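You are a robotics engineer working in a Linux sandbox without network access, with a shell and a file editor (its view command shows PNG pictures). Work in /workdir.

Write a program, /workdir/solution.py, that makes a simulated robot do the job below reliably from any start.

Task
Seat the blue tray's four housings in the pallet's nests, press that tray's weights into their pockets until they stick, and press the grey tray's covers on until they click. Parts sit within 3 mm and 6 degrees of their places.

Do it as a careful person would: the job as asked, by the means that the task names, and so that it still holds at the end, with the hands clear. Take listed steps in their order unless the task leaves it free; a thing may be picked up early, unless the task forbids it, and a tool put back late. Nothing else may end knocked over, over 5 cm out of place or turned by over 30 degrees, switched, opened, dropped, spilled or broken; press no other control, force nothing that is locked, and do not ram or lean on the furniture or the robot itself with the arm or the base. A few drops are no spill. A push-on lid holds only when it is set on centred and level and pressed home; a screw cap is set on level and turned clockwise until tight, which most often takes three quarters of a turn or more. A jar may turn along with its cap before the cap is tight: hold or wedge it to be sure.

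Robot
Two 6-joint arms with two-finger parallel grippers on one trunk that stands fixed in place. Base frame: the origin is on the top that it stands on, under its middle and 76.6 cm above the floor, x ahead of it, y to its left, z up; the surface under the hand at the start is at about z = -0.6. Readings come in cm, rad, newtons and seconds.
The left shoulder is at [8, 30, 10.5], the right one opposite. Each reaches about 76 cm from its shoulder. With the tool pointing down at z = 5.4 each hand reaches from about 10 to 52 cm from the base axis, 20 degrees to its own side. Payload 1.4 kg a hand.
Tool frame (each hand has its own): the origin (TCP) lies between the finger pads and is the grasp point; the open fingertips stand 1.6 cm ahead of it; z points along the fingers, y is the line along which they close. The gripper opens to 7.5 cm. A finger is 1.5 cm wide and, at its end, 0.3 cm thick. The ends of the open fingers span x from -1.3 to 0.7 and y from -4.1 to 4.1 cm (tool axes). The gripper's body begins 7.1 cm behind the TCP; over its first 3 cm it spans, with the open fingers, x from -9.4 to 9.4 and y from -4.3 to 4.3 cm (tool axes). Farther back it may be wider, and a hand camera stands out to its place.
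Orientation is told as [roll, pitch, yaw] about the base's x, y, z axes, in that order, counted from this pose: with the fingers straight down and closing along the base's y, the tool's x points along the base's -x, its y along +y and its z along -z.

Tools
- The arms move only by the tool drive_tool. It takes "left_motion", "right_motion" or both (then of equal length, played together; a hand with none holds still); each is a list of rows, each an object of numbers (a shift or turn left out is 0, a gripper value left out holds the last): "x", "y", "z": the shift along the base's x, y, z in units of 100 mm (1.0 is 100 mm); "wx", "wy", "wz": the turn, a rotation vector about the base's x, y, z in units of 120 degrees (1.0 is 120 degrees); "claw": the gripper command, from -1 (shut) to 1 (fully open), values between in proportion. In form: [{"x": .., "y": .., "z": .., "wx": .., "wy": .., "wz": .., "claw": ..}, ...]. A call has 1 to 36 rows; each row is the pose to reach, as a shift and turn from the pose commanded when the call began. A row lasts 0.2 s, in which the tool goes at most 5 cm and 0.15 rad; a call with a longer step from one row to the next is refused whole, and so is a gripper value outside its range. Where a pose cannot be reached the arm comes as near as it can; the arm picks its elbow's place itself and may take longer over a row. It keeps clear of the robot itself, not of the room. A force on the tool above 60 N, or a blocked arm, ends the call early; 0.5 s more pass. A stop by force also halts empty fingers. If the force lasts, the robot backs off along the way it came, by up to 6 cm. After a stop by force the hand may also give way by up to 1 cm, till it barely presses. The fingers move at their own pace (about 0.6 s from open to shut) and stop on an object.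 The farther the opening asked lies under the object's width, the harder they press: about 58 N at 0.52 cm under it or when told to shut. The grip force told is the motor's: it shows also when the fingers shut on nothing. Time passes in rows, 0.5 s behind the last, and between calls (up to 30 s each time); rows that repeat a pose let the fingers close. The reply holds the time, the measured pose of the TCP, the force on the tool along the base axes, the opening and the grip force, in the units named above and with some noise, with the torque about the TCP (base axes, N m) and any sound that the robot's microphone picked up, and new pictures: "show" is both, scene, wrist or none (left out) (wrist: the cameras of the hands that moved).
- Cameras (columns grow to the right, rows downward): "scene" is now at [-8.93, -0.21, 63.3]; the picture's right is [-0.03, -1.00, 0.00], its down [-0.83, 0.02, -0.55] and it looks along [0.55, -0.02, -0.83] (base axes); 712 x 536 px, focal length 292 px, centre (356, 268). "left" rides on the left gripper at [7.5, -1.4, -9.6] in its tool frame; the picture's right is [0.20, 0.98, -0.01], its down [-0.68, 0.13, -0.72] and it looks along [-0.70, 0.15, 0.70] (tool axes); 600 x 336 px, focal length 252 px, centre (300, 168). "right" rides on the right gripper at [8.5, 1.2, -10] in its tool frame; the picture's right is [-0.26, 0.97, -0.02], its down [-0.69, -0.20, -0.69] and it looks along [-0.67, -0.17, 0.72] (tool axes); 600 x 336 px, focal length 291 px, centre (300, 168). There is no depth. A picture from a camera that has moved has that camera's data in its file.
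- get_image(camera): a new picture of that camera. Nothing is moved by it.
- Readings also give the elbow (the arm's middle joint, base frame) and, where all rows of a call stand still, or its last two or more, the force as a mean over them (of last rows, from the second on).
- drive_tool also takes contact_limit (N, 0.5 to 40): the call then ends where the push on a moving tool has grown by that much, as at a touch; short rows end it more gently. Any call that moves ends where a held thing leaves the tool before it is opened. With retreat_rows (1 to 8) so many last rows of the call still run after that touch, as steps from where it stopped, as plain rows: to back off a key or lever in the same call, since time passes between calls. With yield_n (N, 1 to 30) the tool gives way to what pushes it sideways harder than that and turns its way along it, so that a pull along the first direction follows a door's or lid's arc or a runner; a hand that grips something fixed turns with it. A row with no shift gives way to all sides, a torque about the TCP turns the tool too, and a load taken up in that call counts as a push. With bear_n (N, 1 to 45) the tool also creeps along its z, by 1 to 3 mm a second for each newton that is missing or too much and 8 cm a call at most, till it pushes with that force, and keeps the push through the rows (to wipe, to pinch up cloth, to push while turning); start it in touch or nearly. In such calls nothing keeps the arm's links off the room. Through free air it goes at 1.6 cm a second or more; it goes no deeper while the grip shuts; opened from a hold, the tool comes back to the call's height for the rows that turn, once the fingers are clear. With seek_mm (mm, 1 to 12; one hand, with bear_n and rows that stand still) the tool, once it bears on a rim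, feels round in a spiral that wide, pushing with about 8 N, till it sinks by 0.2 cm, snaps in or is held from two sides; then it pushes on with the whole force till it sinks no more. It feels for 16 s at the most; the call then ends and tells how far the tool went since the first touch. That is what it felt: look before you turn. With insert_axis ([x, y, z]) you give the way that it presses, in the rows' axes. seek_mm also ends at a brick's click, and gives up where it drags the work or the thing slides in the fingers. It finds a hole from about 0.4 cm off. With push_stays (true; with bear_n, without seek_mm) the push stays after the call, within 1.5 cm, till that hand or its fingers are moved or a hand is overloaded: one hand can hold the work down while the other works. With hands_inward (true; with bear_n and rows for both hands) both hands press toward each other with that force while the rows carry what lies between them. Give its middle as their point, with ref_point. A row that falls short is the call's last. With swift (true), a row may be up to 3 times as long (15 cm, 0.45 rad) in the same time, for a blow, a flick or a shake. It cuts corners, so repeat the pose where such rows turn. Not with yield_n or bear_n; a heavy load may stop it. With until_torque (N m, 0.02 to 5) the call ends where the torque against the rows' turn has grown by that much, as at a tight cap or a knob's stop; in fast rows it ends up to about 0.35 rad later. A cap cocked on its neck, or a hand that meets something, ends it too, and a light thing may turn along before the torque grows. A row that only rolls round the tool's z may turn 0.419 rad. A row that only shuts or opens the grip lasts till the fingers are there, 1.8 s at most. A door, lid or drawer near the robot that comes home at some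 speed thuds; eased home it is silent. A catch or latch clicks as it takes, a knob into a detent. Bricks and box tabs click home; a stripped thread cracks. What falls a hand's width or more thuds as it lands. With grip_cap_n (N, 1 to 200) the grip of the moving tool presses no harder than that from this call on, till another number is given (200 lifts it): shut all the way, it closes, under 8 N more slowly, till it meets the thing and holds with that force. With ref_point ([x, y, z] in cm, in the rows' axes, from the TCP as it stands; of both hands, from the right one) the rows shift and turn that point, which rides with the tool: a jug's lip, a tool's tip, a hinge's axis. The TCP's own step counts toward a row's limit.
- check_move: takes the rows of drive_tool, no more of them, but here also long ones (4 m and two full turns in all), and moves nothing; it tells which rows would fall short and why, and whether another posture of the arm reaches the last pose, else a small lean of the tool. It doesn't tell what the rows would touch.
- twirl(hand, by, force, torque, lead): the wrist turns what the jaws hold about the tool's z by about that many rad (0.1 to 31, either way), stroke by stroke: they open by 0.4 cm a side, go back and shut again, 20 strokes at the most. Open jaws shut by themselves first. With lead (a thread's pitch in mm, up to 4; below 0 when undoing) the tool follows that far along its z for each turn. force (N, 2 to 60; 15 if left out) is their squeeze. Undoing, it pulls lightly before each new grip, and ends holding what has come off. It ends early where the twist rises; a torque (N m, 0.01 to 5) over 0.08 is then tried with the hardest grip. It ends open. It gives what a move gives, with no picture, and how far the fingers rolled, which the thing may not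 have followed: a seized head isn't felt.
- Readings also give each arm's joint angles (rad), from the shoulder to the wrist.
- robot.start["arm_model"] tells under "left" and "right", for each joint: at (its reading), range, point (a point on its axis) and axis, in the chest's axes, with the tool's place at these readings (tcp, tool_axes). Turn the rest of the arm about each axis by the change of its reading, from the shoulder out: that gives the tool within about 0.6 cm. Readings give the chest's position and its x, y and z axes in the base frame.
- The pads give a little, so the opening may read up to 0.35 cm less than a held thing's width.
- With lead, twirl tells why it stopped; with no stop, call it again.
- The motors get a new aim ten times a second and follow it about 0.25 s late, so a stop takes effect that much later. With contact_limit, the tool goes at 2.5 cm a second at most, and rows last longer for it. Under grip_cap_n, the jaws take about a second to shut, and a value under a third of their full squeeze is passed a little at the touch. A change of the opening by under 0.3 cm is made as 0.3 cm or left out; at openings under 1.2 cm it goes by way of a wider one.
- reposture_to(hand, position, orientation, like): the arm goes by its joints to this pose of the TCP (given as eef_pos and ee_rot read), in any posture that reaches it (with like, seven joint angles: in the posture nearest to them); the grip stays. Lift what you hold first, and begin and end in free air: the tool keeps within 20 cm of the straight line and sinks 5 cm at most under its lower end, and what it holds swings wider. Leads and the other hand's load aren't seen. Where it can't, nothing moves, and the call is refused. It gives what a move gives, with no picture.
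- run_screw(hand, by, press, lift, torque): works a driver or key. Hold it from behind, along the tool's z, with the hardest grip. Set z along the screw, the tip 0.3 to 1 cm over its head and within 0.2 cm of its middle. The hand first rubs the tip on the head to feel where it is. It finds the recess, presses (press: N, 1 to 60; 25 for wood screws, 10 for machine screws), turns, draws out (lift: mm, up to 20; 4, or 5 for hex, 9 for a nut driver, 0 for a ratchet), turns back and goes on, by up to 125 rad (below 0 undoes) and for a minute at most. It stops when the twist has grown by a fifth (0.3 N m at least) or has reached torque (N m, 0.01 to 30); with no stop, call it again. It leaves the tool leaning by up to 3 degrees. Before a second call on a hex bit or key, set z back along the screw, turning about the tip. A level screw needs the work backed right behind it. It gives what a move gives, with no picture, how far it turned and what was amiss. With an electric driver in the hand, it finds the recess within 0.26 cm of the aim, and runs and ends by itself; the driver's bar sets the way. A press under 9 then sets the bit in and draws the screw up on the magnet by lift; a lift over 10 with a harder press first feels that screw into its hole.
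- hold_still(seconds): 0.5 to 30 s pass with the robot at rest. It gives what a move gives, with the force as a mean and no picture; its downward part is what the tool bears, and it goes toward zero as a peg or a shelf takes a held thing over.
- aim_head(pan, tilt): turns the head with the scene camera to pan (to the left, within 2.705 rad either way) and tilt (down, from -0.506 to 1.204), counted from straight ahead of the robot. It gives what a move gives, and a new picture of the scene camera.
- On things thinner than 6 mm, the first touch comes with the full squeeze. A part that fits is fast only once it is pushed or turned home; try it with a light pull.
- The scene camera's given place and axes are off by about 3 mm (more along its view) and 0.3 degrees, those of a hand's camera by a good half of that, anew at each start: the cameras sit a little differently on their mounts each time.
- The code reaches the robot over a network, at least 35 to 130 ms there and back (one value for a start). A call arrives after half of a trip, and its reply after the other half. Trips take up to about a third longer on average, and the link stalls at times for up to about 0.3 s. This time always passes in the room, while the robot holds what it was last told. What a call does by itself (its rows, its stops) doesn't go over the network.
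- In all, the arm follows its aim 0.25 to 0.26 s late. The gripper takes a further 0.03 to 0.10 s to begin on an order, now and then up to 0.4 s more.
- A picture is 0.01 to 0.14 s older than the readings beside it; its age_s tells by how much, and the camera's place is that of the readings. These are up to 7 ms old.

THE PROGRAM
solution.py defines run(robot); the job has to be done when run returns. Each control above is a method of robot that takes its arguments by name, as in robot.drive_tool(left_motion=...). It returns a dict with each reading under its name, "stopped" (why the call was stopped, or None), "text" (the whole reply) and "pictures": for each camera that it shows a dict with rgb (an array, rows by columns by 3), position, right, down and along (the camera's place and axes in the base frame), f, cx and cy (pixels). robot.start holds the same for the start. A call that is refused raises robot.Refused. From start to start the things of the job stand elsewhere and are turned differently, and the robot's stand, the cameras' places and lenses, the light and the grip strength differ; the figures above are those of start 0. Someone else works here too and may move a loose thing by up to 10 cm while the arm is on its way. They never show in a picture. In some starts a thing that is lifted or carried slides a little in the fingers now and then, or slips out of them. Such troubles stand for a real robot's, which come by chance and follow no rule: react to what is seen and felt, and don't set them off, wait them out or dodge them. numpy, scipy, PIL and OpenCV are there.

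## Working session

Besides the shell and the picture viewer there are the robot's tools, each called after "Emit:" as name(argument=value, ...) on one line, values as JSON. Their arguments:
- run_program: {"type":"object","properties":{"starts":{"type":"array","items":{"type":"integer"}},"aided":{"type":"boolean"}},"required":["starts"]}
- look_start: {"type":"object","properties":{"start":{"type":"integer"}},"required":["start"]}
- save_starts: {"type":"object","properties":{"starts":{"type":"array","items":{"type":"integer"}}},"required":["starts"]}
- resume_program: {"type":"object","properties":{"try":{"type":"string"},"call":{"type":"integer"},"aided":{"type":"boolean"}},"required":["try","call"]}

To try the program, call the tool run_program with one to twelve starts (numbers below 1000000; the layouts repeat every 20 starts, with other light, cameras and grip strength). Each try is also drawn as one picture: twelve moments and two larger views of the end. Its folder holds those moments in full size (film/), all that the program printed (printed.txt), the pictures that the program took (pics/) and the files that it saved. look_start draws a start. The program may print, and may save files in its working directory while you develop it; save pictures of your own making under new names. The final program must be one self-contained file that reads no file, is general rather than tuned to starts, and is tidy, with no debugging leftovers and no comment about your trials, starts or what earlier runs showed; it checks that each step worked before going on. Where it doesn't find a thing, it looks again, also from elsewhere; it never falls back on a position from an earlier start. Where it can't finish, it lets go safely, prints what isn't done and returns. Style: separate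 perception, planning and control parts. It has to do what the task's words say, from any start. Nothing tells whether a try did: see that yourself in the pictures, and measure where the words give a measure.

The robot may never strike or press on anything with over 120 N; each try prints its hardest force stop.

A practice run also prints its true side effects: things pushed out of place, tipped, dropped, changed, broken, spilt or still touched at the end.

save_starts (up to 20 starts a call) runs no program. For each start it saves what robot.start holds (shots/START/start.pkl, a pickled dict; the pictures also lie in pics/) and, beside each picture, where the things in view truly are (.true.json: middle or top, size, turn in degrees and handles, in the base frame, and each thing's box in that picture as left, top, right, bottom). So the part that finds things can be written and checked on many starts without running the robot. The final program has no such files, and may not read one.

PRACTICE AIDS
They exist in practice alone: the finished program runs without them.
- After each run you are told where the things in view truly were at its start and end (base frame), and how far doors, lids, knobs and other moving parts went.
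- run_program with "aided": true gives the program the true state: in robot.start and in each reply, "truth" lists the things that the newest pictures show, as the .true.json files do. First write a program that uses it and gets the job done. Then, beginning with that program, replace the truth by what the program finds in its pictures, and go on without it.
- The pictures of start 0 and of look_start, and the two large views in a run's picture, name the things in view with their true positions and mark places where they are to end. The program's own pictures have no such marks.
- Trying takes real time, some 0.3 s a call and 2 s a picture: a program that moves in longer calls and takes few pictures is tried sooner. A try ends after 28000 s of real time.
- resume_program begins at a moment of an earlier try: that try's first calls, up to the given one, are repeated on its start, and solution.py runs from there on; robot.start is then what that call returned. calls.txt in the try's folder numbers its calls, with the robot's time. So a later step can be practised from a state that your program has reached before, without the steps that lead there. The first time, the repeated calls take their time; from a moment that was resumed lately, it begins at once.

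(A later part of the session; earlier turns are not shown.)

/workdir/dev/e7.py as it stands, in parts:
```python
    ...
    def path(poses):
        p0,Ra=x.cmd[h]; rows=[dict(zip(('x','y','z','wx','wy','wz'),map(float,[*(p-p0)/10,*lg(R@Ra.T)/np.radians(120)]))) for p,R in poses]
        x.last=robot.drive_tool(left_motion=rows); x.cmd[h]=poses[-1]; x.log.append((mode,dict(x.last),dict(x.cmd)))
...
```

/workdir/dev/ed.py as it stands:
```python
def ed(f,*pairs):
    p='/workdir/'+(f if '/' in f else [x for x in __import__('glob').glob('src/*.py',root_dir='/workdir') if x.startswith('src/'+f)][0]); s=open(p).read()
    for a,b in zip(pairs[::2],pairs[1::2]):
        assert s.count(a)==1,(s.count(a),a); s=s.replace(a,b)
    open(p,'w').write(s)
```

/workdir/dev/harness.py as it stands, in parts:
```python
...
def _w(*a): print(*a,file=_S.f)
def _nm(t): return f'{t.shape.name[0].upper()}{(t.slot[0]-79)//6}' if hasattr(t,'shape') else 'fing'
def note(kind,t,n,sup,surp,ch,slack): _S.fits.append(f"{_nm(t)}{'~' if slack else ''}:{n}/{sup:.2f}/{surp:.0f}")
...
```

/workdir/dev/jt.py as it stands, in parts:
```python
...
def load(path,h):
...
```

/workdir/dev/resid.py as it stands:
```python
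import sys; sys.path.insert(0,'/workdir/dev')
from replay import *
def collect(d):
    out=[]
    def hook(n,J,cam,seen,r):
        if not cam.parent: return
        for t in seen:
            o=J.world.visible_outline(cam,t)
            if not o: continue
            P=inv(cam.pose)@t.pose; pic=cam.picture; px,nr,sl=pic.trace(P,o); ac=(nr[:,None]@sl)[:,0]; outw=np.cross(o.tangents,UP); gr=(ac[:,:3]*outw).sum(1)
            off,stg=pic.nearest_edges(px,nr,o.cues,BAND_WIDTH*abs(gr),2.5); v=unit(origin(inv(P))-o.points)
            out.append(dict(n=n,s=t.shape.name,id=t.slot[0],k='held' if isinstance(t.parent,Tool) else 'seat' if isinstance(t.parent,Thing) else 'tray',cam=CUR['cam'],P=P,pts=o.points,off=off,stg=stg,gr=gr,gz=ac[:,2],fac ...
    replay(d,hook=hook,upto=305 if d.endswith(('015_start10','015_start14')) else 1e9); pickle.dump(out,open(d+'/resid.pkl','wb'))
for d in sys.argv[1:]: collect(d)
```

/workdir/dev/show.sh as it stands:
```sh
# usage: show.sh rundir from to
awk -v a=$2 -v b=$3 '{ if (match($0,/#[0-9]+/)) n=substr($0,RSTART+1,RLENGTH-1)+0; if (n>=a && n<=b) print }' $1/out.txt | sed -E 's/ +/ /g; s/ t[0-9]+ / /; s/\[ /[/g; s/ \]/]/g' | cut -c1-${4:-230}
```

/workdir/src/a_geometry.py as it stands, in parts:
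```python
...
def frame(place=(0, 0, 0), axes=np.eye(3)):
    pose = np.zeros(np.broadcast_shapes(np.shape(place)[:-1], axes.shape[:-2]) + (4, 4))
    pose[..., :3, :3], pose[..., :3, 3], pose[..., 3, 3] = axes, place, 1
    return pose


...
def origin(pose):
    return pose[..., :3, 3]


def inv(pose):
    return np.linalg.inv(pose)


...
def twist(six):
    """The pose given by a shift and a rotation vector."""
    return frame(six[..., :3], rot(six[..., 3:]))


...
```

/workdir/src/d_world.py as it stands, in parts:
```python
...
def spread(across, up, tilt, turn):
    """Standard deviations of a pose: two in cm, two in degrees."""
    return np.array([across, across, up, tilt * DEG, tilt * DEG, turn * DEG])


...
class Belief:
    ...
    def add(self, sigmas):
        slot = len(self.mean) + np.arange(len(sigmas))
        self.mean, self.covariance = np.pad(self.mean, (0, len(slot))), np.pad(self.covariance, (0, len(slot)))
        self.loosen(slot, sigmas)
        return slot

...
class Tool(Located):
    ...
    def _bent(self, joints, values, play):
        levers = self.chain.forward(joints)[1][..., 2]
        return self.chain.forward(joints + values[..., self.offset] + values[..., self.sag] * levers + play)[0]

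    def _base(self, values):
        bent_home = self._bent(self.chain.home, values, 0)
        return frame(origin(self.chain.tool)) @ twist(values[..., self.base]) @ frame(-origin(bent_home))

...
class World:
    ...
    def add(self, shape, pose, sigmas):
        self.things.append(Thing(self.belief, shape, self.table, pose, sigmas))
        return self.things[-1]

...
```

View /workdir/start0/pics/000_scene.png

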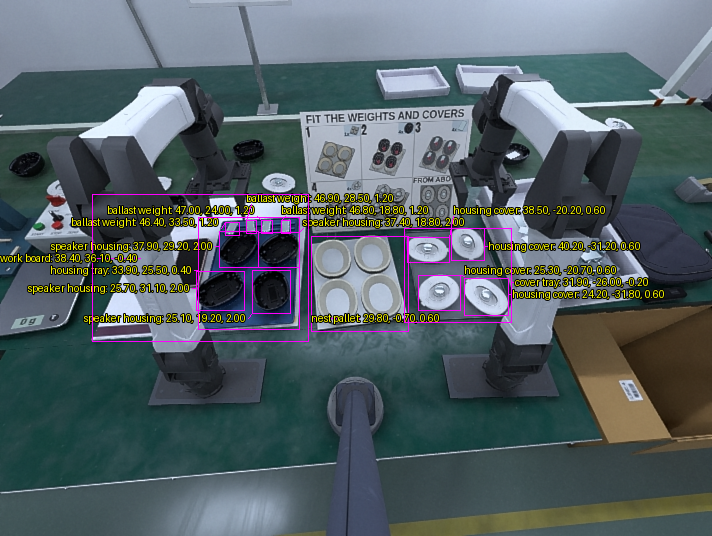

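```bash
cd /workdir && sh dev/show.sh runs/015_start14 303 336 200
```

```text
 #303 g.pick.travel l33 [20.23 -16.41 8.09] e [0.38 -1.36 0.28] F [-1 7 -2] o 3.2
 #304 LOOK C9:120/1.00/11 H1:62/0.98/6 P0:85/0.95/10 C11:79/0.96/0 W6:50/0.84/5 H3:61/0.80/6 W7:57/0.95/1
 C9 err [0.03 -0.25 -0.11] yaw 0.4 tilt 1.2/1
 #305 pick.settle.steer l5 [19.21 -14.16 4.94] e [-0.36 0.67 -0.04] F [1 -1 0] o 3.2
 #306 pick.settle.steer l2 [19.63 -14.83 5.17] e [-0.09 0.19 0.17] F [-2 6 -1] o 3.2
 #307 LOOK C9:99/1.00/0 H1:71/0.99/2 P0:86/0.94/3 W6:60/0.93/4 C11:56/0.95/0 H3:40/0.93/0 W7:28/0.96/0
 C9 err [0.02 -0.25 -0.11] yaw 0.3 tilt 1.2/1
 #308 pick.settle.steer l3 [19.55 -14.64 3.53] e [-0.19 0.35 -0.09] F [2 -6 4] o 3.2
 #309 pick.settle.steer l2 [19.78 -15.31 3.65] e [0.03 -0.3 0.02] F [-3 6 -1] o 3.2
 #310 pick.settle.steer l2 [19.79 -15.22 3.58] e [0.04 -0.21 -0.06] F [2 -7 6] o 3.2
 #311 pick.settle.steer l2 [19.82 -15.17 3.59] e [0.07 -0.16 -0.05] F [2 -7 5] o 3.2
 #312 g.pick.grip l3 [19.85 -15.11 3.61] e [0.1 -0.1 -0.03] F [-1 1 1] o 2.11
 #313 pick.rise.steer l3 [19.87 -15.27 5.24] e [0.01 -0.17 0.13] F [-2 6 -1] o 2.11
 #314 LOOK C9:94/1.00/0 H1:67/0.97/1 W6:60/1.00/3 P0:80/0.95/2 C11:62/1.00/0 H3:39/0.92/1 W7:27/0.93/0
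 C9 err [0.07 -0.19 -0.06] yaw 0.1 tilt 1.2/1 inhand [-0.07 0. 0.05 0.32 0.14 -0.02]
> bring left C9 [39.15 8.96 4.81]
 #315 g.bring.travel l16 [38.86 7.5 11.08] e [-0. -0.01 -0.13] F [4 -3 1] o 2.11
 #316 LOOK C9:95/0.89/0 H3:102/1.00/1 C12:115/0.97/0 P0:53/0.96/2 W7:60/1.00/2 H2:38/0.79/1 H1:39/0.77/7
 H2 err [-0.26 0.19 -0.16] yaw 0.3 tilt 6.6/0 W8 err [0.16 -0.03 -0.12] yaw 0.8 tilt 1.6/0 C9 err [0.13 -0.1 -0.04] yaw 0.4 tilt 5.5/6 inhand [-0.07 0.01 0.04 0.08 0.11 -0.08]
 #317 bring.settle.steer l5 [38.82 7.57 8.05] e [-0.22 0.18 0.01] F [3 -2 1] o 2.11
 #318 bring.settle.steer l2 [38.9 7.42 8.16] e [-0.13 0.01 0.09] F [-4 2 -2] o 2.11
 #319 bring.settle.steer l2 [38.95 7.47 8.2] e [-0.08 0.06 0.13] F [-5 3 -2] o 2.11
 #320 bring.settle.steer l2 [38.97 7.49 8.17] e [-0.06 0.08 0.1] F [-4 2 -1] o 2.11
 #321 bring.settle.steer l2 [38.96 7.49 8.16] e [-0.07 0.08 0.09] F [-1 0 1] o 2.11
 #322 bring.settle.steer l2 [38.96 7.46 7.99] e [-0.07 0.05 -0.08] F [-6 4 -1] o 2.11
 #323 bring.settle.steer l2 [39. 7.49 7.99] e [-0.03 0.08 -0.08] F [-6 4 -2] o 2.11
 #324 LOOK C9:95/0.83/1 H3:103/0.90/3 P0:65/0.95/5 C12:108/0.94/1 W7:60/1.00/0
 H2 err [-0.36 0.19 -0.17] yaw 0.2 tilt 6.6/0 W8 err [0.06 -0.03 -0.13] yaw -0.2 tilt 1.6/0 C9 err [0.17 -0.02 -0.05] yaw 0.5 tilt 5.8/6 inhand [-0.06 -0. 0.02 0.01 0.08 0.08]
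< bring offset [0.07 1.04 0.78 0.28] [-0.08 0.08 1.04] 
> lower left C9 [39.31 8.93 4.66]
 #325 g.lower.steer l2 [38.98 7.45 7.88] e [-0.07 0.05 0.12] F [-4 1 1] o 2.11
 #326 g.lower.steer l2 [38.96 7.42 7.83] e [-0.1 0.03 0.17] F [0 0 2] o 2.11
 #327 g.lower.steer l2 [39. 7.41 7.55] e [-0.04 0.01 0.05] F [2 -2 7] o 2.11
< lower offset [0.02 0.5 0.89 0.21] [-0.05 -0.01 0.5] 
 #328 transfer.press_home.push l5 [38.77 7.51 6.8] e [-0.23 0.1 -0.75] F [1 -2 26] o 2.11
 #329 transfer.press_home.push l3 [38.62 7.54 6.33] e [-0.38 0.13 -1.22] F [5 -4 36] o 2.11
 #330 transfer.press_home.push l3 [38.53 7.54 6.13] e [-0.47 0.13 -1.42] F [6 -5 49] o 2.11
 #331 transfer.press_home.push l6 [38.91 7.47 7.45] e [-0.09 0.06 -0.1] F [3 -2 3] o 2.11
> let_go left C9 [39.31 8.93 4.66]
 #332 g.let_go.grip l3 [38.93 7.42 7.52] e [-0.07 0.01 -0.03] F [-2 1 0] o 3.24
 #333 let_go.rise.steer l3 [38.95 7.4 8.84] e [0.01 -0.02 -0.18] F [-2 1 -2] o 3.24
 #334 LOOK C9:102/0.87/18 H3:90/1.00/1 P0:69/0.90/3 C12:111/0.95/0 W7:60/1.00/0
 H2 err [-0.29 0.12 -0.14] yaw 0.2 tilt 4.7/0 W8 err [0.12 -0.1 -0.11] yaw -0.0 tilt 2.3/0 C9 err [0.22 -0.15 -0.18] yaw 1.7 tilt 3.1/5
< let_go offset [0.07 0.27 6.5 1.47] [-0.07 0.05 0.26] 
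< transfer offset [0.07 0.27 6.5 1.47] [-0.07 0.05 0.26] 
> transfer left C9 [39.34 8.93 4.7]
> pick left C9 [39.34 8.93 4.7]
 #335 g.pick.travel l5 [39.01 7.55 11.27] e [0.05 0.09 0.04] F [-3 2 -1] o 3.24
 #336 LOOK C9:116/0.80/1 H3:101/0.91/3 C12:121/0.97/1 P0:64/0.84/1 W7:60/1.00/1 H1:43/0.91/4
 H2 err [-0.31 0.12 -0.15] yaw 0.1 tilt 4.7/0 W8 err [0.11 -0.1 -0.12] yaw -0.0 tilt 2.3/0 C9 err [0.19 -0.15 -0.19] yaw 1.3 tilt 3.4/5
```

```bash
cd /workdir && sh dev/show.sh runs/015_start0 130 153 200
```

```text
 #130 g.pick.travel l17 [46.72 28.34 6.99] e [-0.04 -0.04 0.3] F [-1 0 2] o 3.09
 #131 LOOK W8:60/1.00/1 W6:53/1.00/0 W5:25/1.00/3
 W6 err [0.29 -0.6 0.08] yaw -0.8 tilt 1.3/0 W8 err [0.26 -0.63 0.09] yaw -0.3 tilt 3.2/0
 #132 pick.settle.steer l5 [46.63 28.25 3.86] e [-0.12 -0. 0.08] F [-2 0 1] o 3.09
 #133 LOOK W8:60/1.00/1 W6:43/1.00/1 W5:37/1.00/0
 W6 err [0.29 -0.62 0.08] yaw -0.8 tilt 1.3/0 W8 err [0.25 -0.64 0.1] yaw -0.2 tilt 3.2/0
 #134 pick.settle.steer l3 [46.67 28.2 2.9] e [-0.08 0. 0.16] F [0 -1 1] o 3.09
 #135 pick.settle.steer l2 [46.7 28.25 2.69] e [-0.07 0.02 -0.08] F [-5 0 0] o 3.09
 #136 g.pick.grip l3 [46.69 28.23 2.71] e [-0.08 0. -0.06] F [1 0 3] o 2.13
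 #137 pick.rise.steer l3 [46.64 28.27 3.95] e [-0.04 0.04 -0.26] F [1 1 -2] o 2.13
 #138 LOOK W8:26/0.69/1 W6:52/1.00/1 W5:38/1.00/1
 W6 err [0.29 -0.61 0.09] yaw -0.8 tilt 1.3/0 W8 err [0.24 -0.63 0.07] yaw 0.8 tilt 3.0/0 inhand [-0.06 -0.01 0.02 -0.33 0.19 0.98]
> bring left W8 [36.76 -5.71 2.74]
 #139 g.bring.travel l16 [36.36 -5.48 8.48] e [0.12 0.16 0.26] F [-2 2 -1] o 2.13
 #140 LOOK W8:27/0.89/1 H1:120/0.96/1 H3:67/0.85/2 P0:42/0.76/0 C9:63/0.98/1 W5:60/0.87/1
 H3 err [0.13 -0.59 0.04] yaw -0.6 tilt 0.3/0 W8 err [-0.05 -0.51 0.33] yaw 1.0 tilt 1.4/4 inhand [-0.12 0.01 0.03 -0.73 0.11 1.42]
 #141 bring.settle.steer l5 [36.28 -5.57 4.68] e [-0.06 0.04 -0.] F [0 0 0] o 2.11
 #142 bring.settle.steer l2 [36.42 -5.75 4.74] e [0.09 -0.1 -0.] F [-5 5 -2] o 2.11
 #143 bring.settle.steer l2 [36.31 -5.69 4.66] e [-0.02 -0.04 -0.09] F [5 -5 4] o 2.11
 #144 LOOK W8:27/1.00/0 H3:86/0.97/3 H1:100/0.99/2 P0:52/0.81/1 C9:57/1.00/0
 H3 err [0.11 -0.58 0.05] yaw -0.6 tilt 0.2/0 W8 err [0.01 -0.59 0.33] yaw 1.0 tilt 0.5/3 inhand [-0.13 -0. 0.04 -1.16 0.21 1.36]
< bring offset [0.09 0.52 0.32 0.34] [0.09 -0. 0.52] 
> lower left W8 [36.71 -5.68 2.75]
 #145 g.lower.steer l2 [36.26 -5.72 4.62] e [0.05 -0.03 0.01] F [-1 1 3] o 2.11
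 #146 g.lower.steer l2 [36.26 -5.72 4.61] e [0.01 -0.02 0.18] F [2 -3 5] o 2.11
 #147 g.lower.steer l2 [36.24 -5.72 4.49] e [-0.01 -0.02 0.23] F [-4 5 3] o 2.11
 #148 g.lower.steer l2 [36.22 -5.71 4.43] e [-0.03 -0.01 0.35] F [2 -3 13] o 2.11
< lower offset [0.04 0.32 0.24 0.41] [-0.04 -0.02 0.32] 
> let_go left W8 [36.71 -5.68 2.75]
 #149 g.let_go.grip l3 [36.21 -5.6 4.46] e [-0.04 0.1 0.38] F [-1 1 -1] o 3.12
 #150 let_go.rise.steer l4 [36.33 -5.69 6.07] e [0.12 -0.11 0.11] F [-4 6 -1] o 3.12
 #151 LOOK H3:92/0.96/1 H1:120/0.95/1 W8:60/1.00/12 P0:50/0.80/0 C9:62/1.00/3
 H3 err [0.11 -0.59 0.07] yaw -0.7 tilt 0.4/0 W8 err [-0.06 -0.66 0.35] yaw -0.5 tilt 2.1/3
< let_go offset [0.14 0.42 2.24 0.77] [0.12 -0.08 0.42] 
< transfer offset [0.14 0.42 2.24 0.77] [0.12 -0.08 0.42] 
> transfer left W8 [36.71 -5.69 2.77]
> pick left W8 [36.71 -5.69 2.77]
 #152 g.pick.travel l4 [36.19 -5.82 8.57] e [-0.07 -0.07 0.12] F [-3 4 -1] o 3.12
 #153 LOOK H1:120/0.94/1 H3:80/0.96/0 W8:60/1.00/1 P0:48/0.79/0 C9:62/1.00/0 W5:60/1.00/1
 H3 err [0.1 -0.58 0.07] yaw -0.6 tilt 0.4/0 W8 err [-0.07 -0.68 0.38] yaw -0.5 tilt 2.1/3
```

```bash
cd /workdir && export OMP_NUM_THREADS=1 && cat dev/innov.py && python3 dev/innov.py runs/015_start14 336 | tail -52
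```

```text
import sys; sys.path.insert(0,'/workdir/dev')
from replay import *
ob=World.observe; B={}
def observe(W,cam,*a):
    if cam.parent: B['p']=cam.parent.pose; B['c']=W.belief.expect(cam.parent.pose_for)[2]; B['i']=len(FITS)
    return ob(W,cam,*a)
World.observe=observe
def hook(n,J,cam,seen,r):
    if not cam.parent: return
    t=cam.parent; d=origin(t.pose)-origin(B['p']); m=J.world.belief.mean; F=FITS[B['i']:]
    if norm(d)>.15 or any(f['sup']<.6 or f['surp']>20 for f in F) or n<17: print(n,CUR['cam'][0],'jump',d,'true-read',origin(t.pose)-origin(t.reading),*[f"{f['t'].shape.name[0]}{f['npts']}/{f['sup']:.1f}/{f['surp']:.0f}" for f in F if f is F[0] or f['sup']<.6 or f['surp']>20])
J,res=replay(sys.argv[1],hook=hook,upto=int(sys.argv[2])); m=J.world.belief.mean
for t in J.world.tools.values(): print('off',m[t.offset]/DEG,'sag',m[t.sag]*1e4,'base',m[t.base][:3],m[t.base][3:]/DEG)
for x in res: print('  ',*x)
5 r jump [-0.51  0.46 -0.17] true-read [-0.51  0.46 -0.17] p408/1.0/2
7 r jump [ 0.15 -0.13 -0.06] true-read [-0.39  0.19 -0.18] p385/1.0/1
9 r jump [-0.1   0.04 -0.1 ] true-read [-0.37  0.53 -0.36] p351/1.0/1
12 l jump [ 0.53  1.31 -0.12] true-read [ 0.53  1.31 -0.12] p492/1.0/3
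14 l jump [ 0.05  0.19 -0.11] true-read [ 0.6   1.53 -0.43] p458/1.0/1
16 l jump [-0.02  0.1  -0.09] true-read [ 0.56  1.81 -0.53] p481/1.0/1
26 l jump [-0.18  0.08  0.08] true-read [ 0.26  1.42 -0.5 ] h88/0.8/2
29 l jump [ 0.2   0.12 -0.09] true-read [ 0.48  1.58 -0.63] h87/0.7/3
35 l jump [0.06 0.07 0.08] true-read [ 0.47  1.58 -0.56] p195/0.9/1 h107/0.5/7
37 l jump [-0.19 -0.13 -0.08] true-read [-0.09  0.38 -0.28] p276/1.0/3 h90/0.7/21
46 l jump [-0.11 -0.23  0.01] true-read [ 1.03  1.81 -0.54] h77/0.7/11
49 l jump [ 0.12  0.07 -0.11] true-read [ 1.15  1.97 -0.71] h77/0.7/8
70 l jump [0.07 0.15 0.02] true-read [ 0.13  1.1  -0.56] h91/0.8/1
76 l jump [ 0.08  0.07 -0.1 ] true-read [ 0.18  1.08 -0.67] h107/0.9/7 h75/0.4/0
97 l jump [-0.7  -0.75 -0.01] true-read [-0.81 -0.67 -0.75] w60/0.6/19 w60/0.4/13 w60/0.8/23
99 l jump [-0.24 -0.43  0.03] true-read [-0.88 -1.   -0.67] w60/0.2/6
114 l jump [-0.47 -0.62 -0.45] true-read [-0.68 -0.66 -1.11] w60/0.6/30 w60/0.3/15 w60/0.4/11 w60/1.0/21
116 l jump [-0.32 -0.3   0.16] true-read [-0.92 -0.91 -0.86] w60/1.0/2 w60/0.2/2
121 l jump [-0.5  -0.23  0.26] true-read [-1.3  -1.02 -0.64] w25/0.7/1 w60/0.8/23
123 l jump [ 0.22 -0.1   0.03] true-read [ 0.54  1.68 -0.77] w25/1.0/0
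126 l jump [ 0.1   0.03 -0.02] true-read [ 0.62  1.74 -0.73] w26/1.0/2 h87/0.5/1
143 l jump [-0.42 -0.12  0.04] true-read [ 0.17  1.52 -0.57] h98/0.6/6
145 l jump [-0.8  -0.48 -0.21] true-read [-1.05 -0.37 -0.84] w60/1.0/24
148 l jump [-0.23 -0.23  0.07] true-read [-1.11 -0.5  -0.83] w60/0.9/5
156 l jump [ 0.06 -0.1  -0.17] true-read [ 1.11  2.13 -0.56] w41/1.0/15
159 l jump [ 0.02 -0.02 -0.08] true-read [ 1.12  2.16 -0.65] w39/1.0/3 h96/0.5/3 c68/0.4/0
165 l jump [-0.02 -0.11 -0.04] true-read [ 1.07  2.07 -0.67] h95/0.9/2 h104/0.5/3
167 l jump [ 0.04 -0.12 -0.11] true-read [ 0.83  1.8  -0.58] h120/1.0/2 h96/0.6/6
175 l jump [ 0.14  0.03 -0.06] true-read [ 1.06  1.85 -0.55] w26/1.0/1
197 l jump [0. 0. 0.] true-read [-0.49 -0.44 -0.69] w60/0.4/7 w55/0.4/18
202 l jump [0. 0. 0.] true-read [-0.48 -0.46 -0.71] w60/0.5/18 w52/0.4/6
207 l jump [0. 0. 0.] true-read [-0.51 -0.46 -0.76] w53/0.1/6 w60/0.4/23 w53/0.5/11
209 l jump [ 0.15 -0.15  0.02] true-read [ 0.43  1.5  -0.63] w53/0.3/11
214 l jump [0.06 0.09 0.04] true-read [ 0.49  1.62 -0.59] w45/0.4/0 w44/0.5/9
221 l jump [ 0.01 -0.01 -0.03] true-read [ 0.45  1.56 -0.62] h91/1.0/2 w46/0.4/2 w47/0.5/2
231 l jump [ 0.04  0.06 -0.02] true-read [ 0.53  1.56 -0.42] h117/0.9/2 w49/0.5/3 w49/0.6/7
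233 l jump [-0.37 -0.73 -0.32] true-read [-0.88 -1.56 -1.33] w60/1.0/20
246 l jump [0.25 0.   0.07] true-read [ 0.2   1.2  -0.54] w28/0.8/0
276 l jump [ 0.08  0.13 -0.01] true-read [ 0.34  1.23 -0.37] h96/1.0/2
279 r jump [ 0.08 -0.12  0.14] true-read [-0.05 -0.09  0.04] c128/1.0/1
301 r jump [ 0.12 -0.07 -0.08] true-read [-0.09  0.46 -0.28] c91/0.8/0
304 l jump [ 0.3  -0.33 -0.15] true-read [ 1.71  2.16 -1.04] c121/1.0/8
316 l jump [0.2  0.02 0.08] true-read [ 0.23  1.36 -0.57] c95/0.9/0
off [-0.2  -0.29 -0.53  6.88 -0.93  1.37] sag [  0.    -3.14  -2.28 -20.93  -8.5   -0.02] base [-0.06 -0.37 -0.02] [ 0.   -0.51  0.09]
off [ 0.05  0.37  0.08 -2.19  0.56  2.84] sag [ 0.   -0.42 -0.52 -1.03  1.25 -0.  ] base [-0.03 -0.18  0.04] [-0.15 -0.64  0.02]
   wl 143 [-0.03  0.04  0.25  2.03  0.93]
   wl 195 [0.06 0.02 0.2  0.82 0.74]
   wl 231 [ 7.47 -4.26 -0.15  2.16  1.32]
   wl 276 [0.17 0.01 0.26 0.73 1.25]
   cr 301 [-0.01  0.04 -0.    0.59  0.48]
```

```bash
cd /workdir && export OMP_NUM_THREADS=1 && python3 - <<'E'
import sys; sys.path.insert(0,'dev')
from ed import ed
ed('d','''    WARP = np.array([0.003, 0.003, 0.004, 0.005, 0.005, 0.005])        # what else changes with the posture
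''','''    WARP = spread(0.15, 0.1, 0.3, 0.3)          # what else changes with the posture
    STRETCH = spread(0.8, 0.2, 0.5, 1.0)        # and what comes on top of it as the elbow straightens
''',
'''        self.play, self.warp = belief.add(self.PLAY), belief.add(self.WARP)
''','''        self.play, self.warp, self.stretch = map(belief.add, (self.PLAY, self.WARP, self.STRETCH))
''',
'''    def pose_for(self, values):
        return self._base(values) @ self._bent(self.joints, values, values[..., self.play] + values[..., self.warp])
''','''    def _warp(self, values):
        """The correction that holds near the present posture alone."""
        straight = (max(1.35 - self.joints[2], 0) / 0.5) ** 2
        here = origin(self.reading)
        return frame(here) @ twist(values[..., self.warp] + straight * values[..., self.stretch]) @ frame(-here)

    def pose_for(self, values):
        return self._warp(values) @ self._base(values) @ self._bent(self.joints, values, values[..., self.play])
''',
'''inv(self._base(values)) @ poses)
        joints = unsagged = bent - values[self.offset] - values[self.play] - values[self.warp]''','''inv(self._warp(values) @ self._base(values)) @ poses)
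        joints = unsagged = bent - values[self.offset] - values[self.play]''')
E
sed -i 's/slot\[0\]-79/slot[0]-91/' dev/harness.py
cat > dev/elb.py <<'E'
import sys,pickle,numpy as np
np.set_printoptions(precision=2,suppress=True,linewidth=200)
L=pickle.load(open(sys.argv[1]+'/log.pkl','rb'))
for n in map(int,sys.argv[2].split(',')):
    r=L[n-1][2]; print(n,np.array(r['left_eef_pos']),np.array(r['left_joint angles']))
E
python3 dev/elb.py runs/015_start14 12,26,37,46,70,97,114,145,197,233,304; python3 dev/innov.py runs/015_start14 336 | tail -n +12
```

```text
12 [31.41  5.42 13.78] [0.76 0.47 0.   1.18 1.46 1.56 0.01]
26 [39.    0.9   9.43] [0.66 0.72 0.   0.97 1.32 1.53 0.51]
37 [29.98 22.74  9.4 ] [ 0.28 -0.    0.    1.94  1.1   1.58  0.14]
46 [25.05 -6.54  9.02] [1.03 0.65 0.   1.09 1.37 1.64 0.93]
70 [40.1  11.68  6.69] [0.42 0.43 0.   1.52 0.99 1.49 0.32]
97 [53.19 27.11  7.85] [ 0.08  0.83  0.    0.83  1.26  1.61 -0.06]
114 [53.65 27.47  7.72] [ 0.07  0.88  0.    0.74  1.31  1.61 -0.07]
145 [53.25 21.7   7.14] [0.11 0.86 0.   0.81 1.37 1.63 1.17]
197 [55.13 33.58  7.3 ] [-0.04  0.99  0.    0.55  1.4   1.57 -0.35]
233 [55.77 39.58  7.99] [-0.17  0.89  0.    0.71  1.22  1.56 -0.26]
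304 [ 20.23 -16.41   8.09] [1.22 0.96 0.   0.57 1.43 1.55 0.56]
70 l jump [0.05 0.15 0.03] true-read [ 0.09  1.07 -0.59] h90/1.0/2
97 l jump [-0.62 -0.77 -0.13] true-read [-1.24 -0.8  -0.71] w60/1.0/11
99 l jump [-0.15 -0.29 -0.08] true-read [-1.39 -1.11 -0.71] w60/1.0/6
114 l jump [ 0.03 -0.45 -0.28] true-read [-1.42 -1.39 -0.88] w60/1.0/1 w54/1.0/21 w60/1.0/35 w60/1.0/25
116 l jump [-0.18 -0.08  0.09] true-read [-1.44 -1.32 -0.72] w60/1.0/3
121 l jump [0.01 0.25 0.03] true-read [-1.54 -1.2  -0.72] w29/0.7/3
123 l jump [0.58 0.63 0.02] true-read [ 0.49  1.64 -0.86] w28/1.0/10 h95/0.7/21 c122/1.0/20
126 l jump [-0.08 -0.15  0.01] true-read [ 0.61  1.73 -0.82] w26/1.0/5
143 l jump [0.06 0.41 0.03] true-read [ 0.08  1.51 -0.66] h120/1.0/9
145 l jump [-0.37 -0.19 -0.15] true-read [-1.31 -0.54 -0.85] w57/1.0/6
148 l jump [-0.17 -0.2   0.02] true-read [-1.31 -0.66 -0.85] w60/1.0/3
156 l jump [-0.2  -0.12 -0.15] true-read [ 1.08  2.1  -0.66] w40/1.0/3
159 l jump [-0.04 -0.01 -0.09] true-read [ 1.1   2.14 -0.74] w38/0.9/1 c68/0.4/0
167 l jump [-0.21 -0.12 -0.08] true-read [ 0.82  1.78 -0.65] h120/1.0/2 h96/0.6/4
197 l jump [ 0.44  0.   -0.18] true-read [-1.95 -1.74 -0.9 ] w60/1.0/3
202 l jump [-0.17 -0.47 -0.04] true-read [-1.54 -1.7  -0.92] w60/1.0/11
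207 l jump [0.08 0.19 0.04] true-read [-1.76 -1.66 -0.92] w38/0.8/10
233 l jump [ 0.13 -0.25 -0.03] true-read [-1.32 -1.73 -1.15] w59/1.0/2
238 l jump [-0.12 -0.25 -0.12] true-read [-0.98 -1.53 -1.25] w49/1.0/5
279 r jump [ 0.   -0.17  0.1 ] true-read [-0.06 -0.11 -0.07] c128/1.0/1
304 l jump [0.5  0.72 0.31] true-read [ 0.43  1.76 -0.71] c119/0.2/3 c75/0.1/6 p80/0.3/5 h56/0.5/17 w53/1.0/22 w60/0.4/1
307 l jump [ 0.49  0.17 -0.28] true-read [ 1.51  2.2  -0.87] c99/1.0/12
324 l jump [-0.08 -0.    0.15] true-read [ 0.12  1.33 -0.53] c96/0.8/1
336 l jump [0.12 0.1  0.08] true-read [ 0.2   1.18 -0.26] c116/0.8/2
off [-0.36 -0.7  -0.37  6.83 -0.92  1.23] sag [  0.    -4.    -1.3  -17.03 -10.03  -0.  ] base [-0.05 -0.31 -0.11] [ 0.03 -0.44  0.14]
off [-0.04  0.17 -0.14 -1.79  0.56  2.74] sag [ 0.   -0.67 -0.19 -0.78  2.23 -0.  ] base [-0.05 -0.21 -0.08] [-0.2  -0.64 -0.01]
   wl 143 [0.14 0.02 0.2  0.64 2.06]
   wl 195 [0.02 0.04 0.21 1.02 1.02]
   wl 231 [0.04 0.02 0.17 0.37 1.51]
   wl 276 [0.19 0.01 0.3  0.9  1.09]
   cr 301 [-0.04  0.03  0.01  0.52  0.66]
```

```bash
cd /workdir && export OMP_NUM_THREADS=1 && cat > dev/moved.py <<'E'
# lists the jumps in the true state of an aided run
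import sys,pickle,numpy as np
np.set_printoptions(precision=1,suppress=True,linewidth=200)
for d in sys.argv[1:]:
    L=pickle.load(open(d+'/log.pkl','rb')); last={}
    for n,(nm,kw,r) in enumerate(L):
        if isinstance(r,dict) and r.get('truth'):
            for x in r['truth']:
                if x['name'] in('housing tray','cover tray','nest pallet','work board'):
                    c=np.r_[x['centre'],x['yaw']]
                    if x['name'] not in last or abs(c-last[x['name']]).max()>.25: print(d,n,x['name'],c); last[x['name']]=c
E
python3 dev/moved.py runs/015_start14; sh dev/show.sh runs/015_start14 96 99; grep -n "def \|^[a-z]" dev/resid.py | head -20
```

```text
runs/015_start14 0 nest pallet [ 33.1   4.2   1.1 -96. ]
runs/015_start14 0 housing tray [41.1 31.2  0.8 84. ]
runs/015_start14 0 work board [ 47.3  40.8   0.  -96. ]
runs/015_start14 4 cover tray [ 30.9 -19.    0.2 -96. ]
 #96 g.pick.travel l13 [53.19 27.11 7.85] e [-0.13 -0.18 0.07] F [-4 1 -1] o 3.08
 #97 LOOK W7:60/0.02/7 W6:60/0.17/14 W5:60/0.15/0 W8:60/0.63/31 W7~:60/1.00/7 W6~:60/1.00/8 W5~:60/1.00/5 W8~:60/1.00/3
 W5 err [0.59 0.57 0.02] yaw 1.2 tilt 0.9/0 W6 err [0.94 0.8 -0.13] yaw 1.2 tilt 0.3/0 W7 err [0.69 0.73 0.06] yaw 1.9 tilt 1.4/0
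 #98 pick.settle.steer l5 [54.13 28.37 5.13] e [-0.18 0.08 0.13] F [1 -1 1] o 3.08
 #99 LOOK W6:60/1.00/12 W7:60/1.00/1 W8:60/1.00/2 W5:53/1.00/0
 W5 err [0.76 0.76 0.] yaw 1.2 tilt 0.8/0 W6 err [1.16 0.94 -0.15] yaw 1.4 tilt 0.1/0 W7 err [0.85 0.91 0.07] yaw 2.1 tilt 1.2/0
1:import sys; sys.path.insert(0,'/workdir/dev')
2:from replay import *
3:def collect(d):
5:    def hook(n,J,cam,seen,r):
14:for d in sys.argv[1:]: collect(d)
```

```bash
cd /workdir && export OMP_NUM_THREADS=1 && python3 - <<'E'
import json,glob,pickle,numpy as np
tall={}
for s in range(20):
    for f in glob.glob(f'shots/{s}/pics/*scene.true.json'):
        T=json.load(open(f)); T=T if isinstance(T,list) else T.get('things',T)
        for x in T:
            c=x.get('centre') or x.get('top'); 
            if c is None or 'size' not in x: continue
            top=c[2]+(x['size'][2]/2 if 'centre' in x else 0)
            if top>8: tall.setdefault(x['name'],[]).append((s,round(c[0]),round(c[1]),round(top)))
for k,v in tall.items(): 
    d=[min(np.hypot(a[1]-8,abs(a[2])-30) for a in v)]
    print(k,len(v),'nearest',np.round(d),min(v,key=lambda a:np.hypot(a[1]-8,abs(a[2])-30)))
st=pickle.load(open('shots/0/start.pkl','rb')); print(np.round(st['arm_model']['left']['range'],2).tolist(), st['arm_model']['left']['point'][0])
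import cv2
ims=[cv2.resize(cv2.imread(glob.glob(f'shots/{s}/pics/*scene.png')[0]),None,fx=.7,fy=.7,interpolation=cv2.INTER_AREA)[50:330] for s in (3,8,12,19)]
cv2.imwrite('v/a.png',np.vstack([np.hstack(ims[:2]),np.hstack(ims[2:])]))
E
```

```text
leaflet 2 nearest [44.] (3, 52, -34, 26)
[[-2.58, 3.02], [-1.54, 2.06], [0.0, 0.0], [0.03, 3.05], [-1.54, 1.54], [0.03, 3.11], [-2.06, 2.06]] [6.0, 30.0, -4.09]
```

View /workdir/v/a.png

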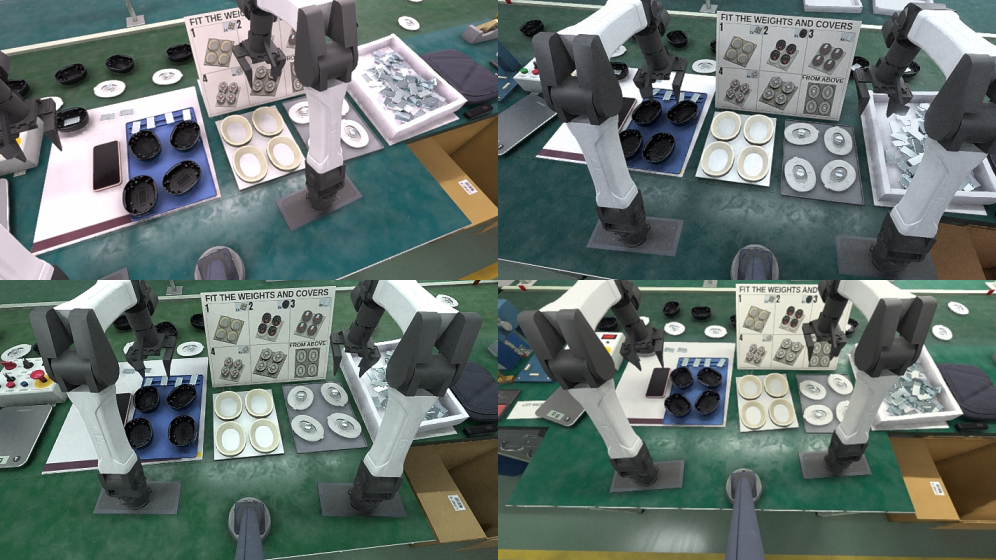

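```bash
cd /workdir && python3 - <<'E'
import cv2,numpy as np,glob
f=cv2.imread('runs/015_start0/film.png'); print(f.shape)
h=f.shape[0]; b=f[int(h*.6):]
l=cv2.imread(glob.glob('shots/8/pics/*scene.png')[0])[80:245,305:505]; l=cv2.resize(l,None,fx=b.shape[0]/l.shape[0],fy=b.shape[0]/l.shape[0],interpolation=cv2.INTER_CUBIC)
cv2.imwrite('v/a.png',np.hstack([b,l]))
E
```

```text
(1000, 1280, 3)
```

View /workdir/v/a.png

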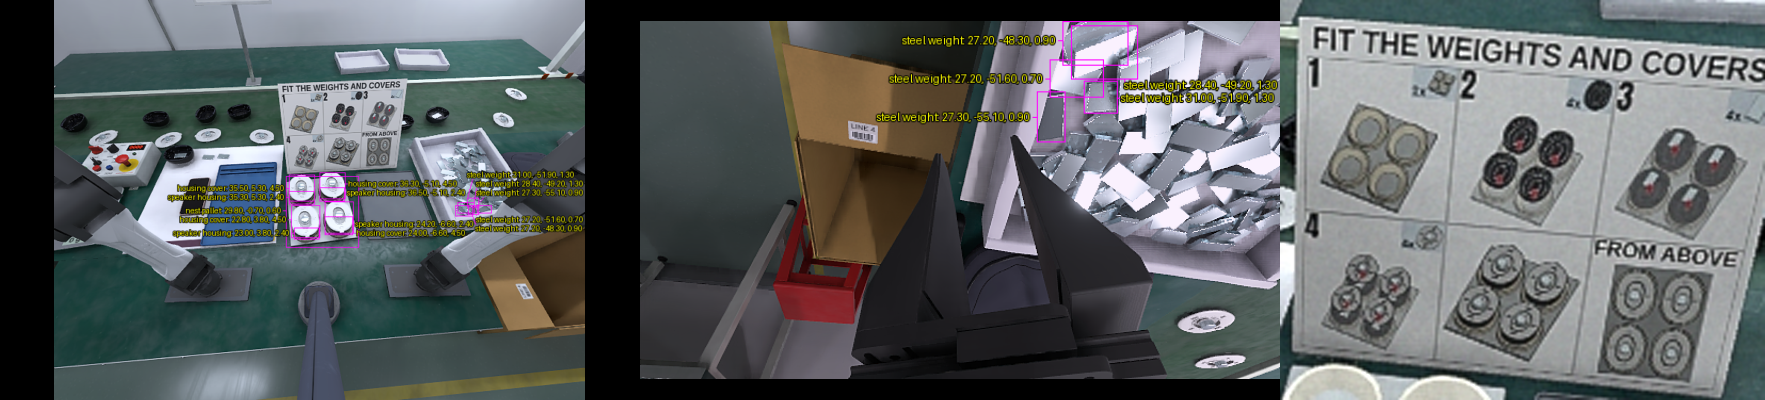

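```bash
cd /workdir && python3 - <<'E'
import cv2,numpy as np,glob,json
ims=[cv2.resize(cv2.imread(glob.glob(f'shots/{s}/pics/*scene.png')[0]),None,fx=1,fy=1) for s in (8,12)]
a=cv2.resize(ims[0][165:245,370:490],None,fx=5,fy=5,interpolation=cv2.INTER_CUBIC)
p=sorted(glob.glob('runs/015_start0/pics/*right.png'))[-1]; b=cv2.imread(p); b=cv2.resize(b,None,fx=400/b.shape[0],fy=400/b.shape[0])
cv2.imwrite('v/a.png',np.hstack([a,b[:400]]))
for s in range(5):
    T=json.load(open(glob.glob(f'shots/{s}/pics/*scene.true.json')[0])); T=T if isinstance(T,list) else T.get('things',T)
    print([(x['name'].split()[-1][0],x['yaw']) for x in T if x['name'] in('speaker housing','housing cover','nest pallet')])
print(T[0])
E
```

```text
[('p', -83.0), ('h', 17.0), ('h', -54.0), ('h', 135.0), ('h', 157.0), ('c', -95.0), ('c', 178.0), ('c', 127.0), ('c', 38.0)]
[('p', -92.0), ('h', 159.0), ('h', -41.0), ('h', -40.0), ('h', 52.0), ('c', 0.0), ('c', 134.0), ('c', -41.0), ('c', 2.0)]
[('p', -93.0), ('h', 176.0), ('h', -102.0), ('h', -5.0), ('h', 87.0), ('c', 93.0), ('c', 170.0), ('c', -115.0), ('c', -160.0)]
[('p', -94.0), ('h', -67.0), ('h', -6.0), ('h', 145.0), ('h', -166.0), ('c', -82.0), ('c', 178.0), ('c', 13.0), ('c', -5.0)]
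[('p', -91.0), ('h', 82.0), ('h', -24.0), ('h', 99.0), ('h', -165.0), ('c', -4.0), ('c', -175.0), ('c', 176.0), ('c', 171.0)]
{'name': 'nest pallet', 'centre': [30.8, -7.8, 0.4], 'size': [21.0, 25.0, 2.6], 'yaw': -91.0, 'tilt': 0, 'foot_top_z': [-0.8, 1.7], 'box': [308, 210, 404, 304]}
```

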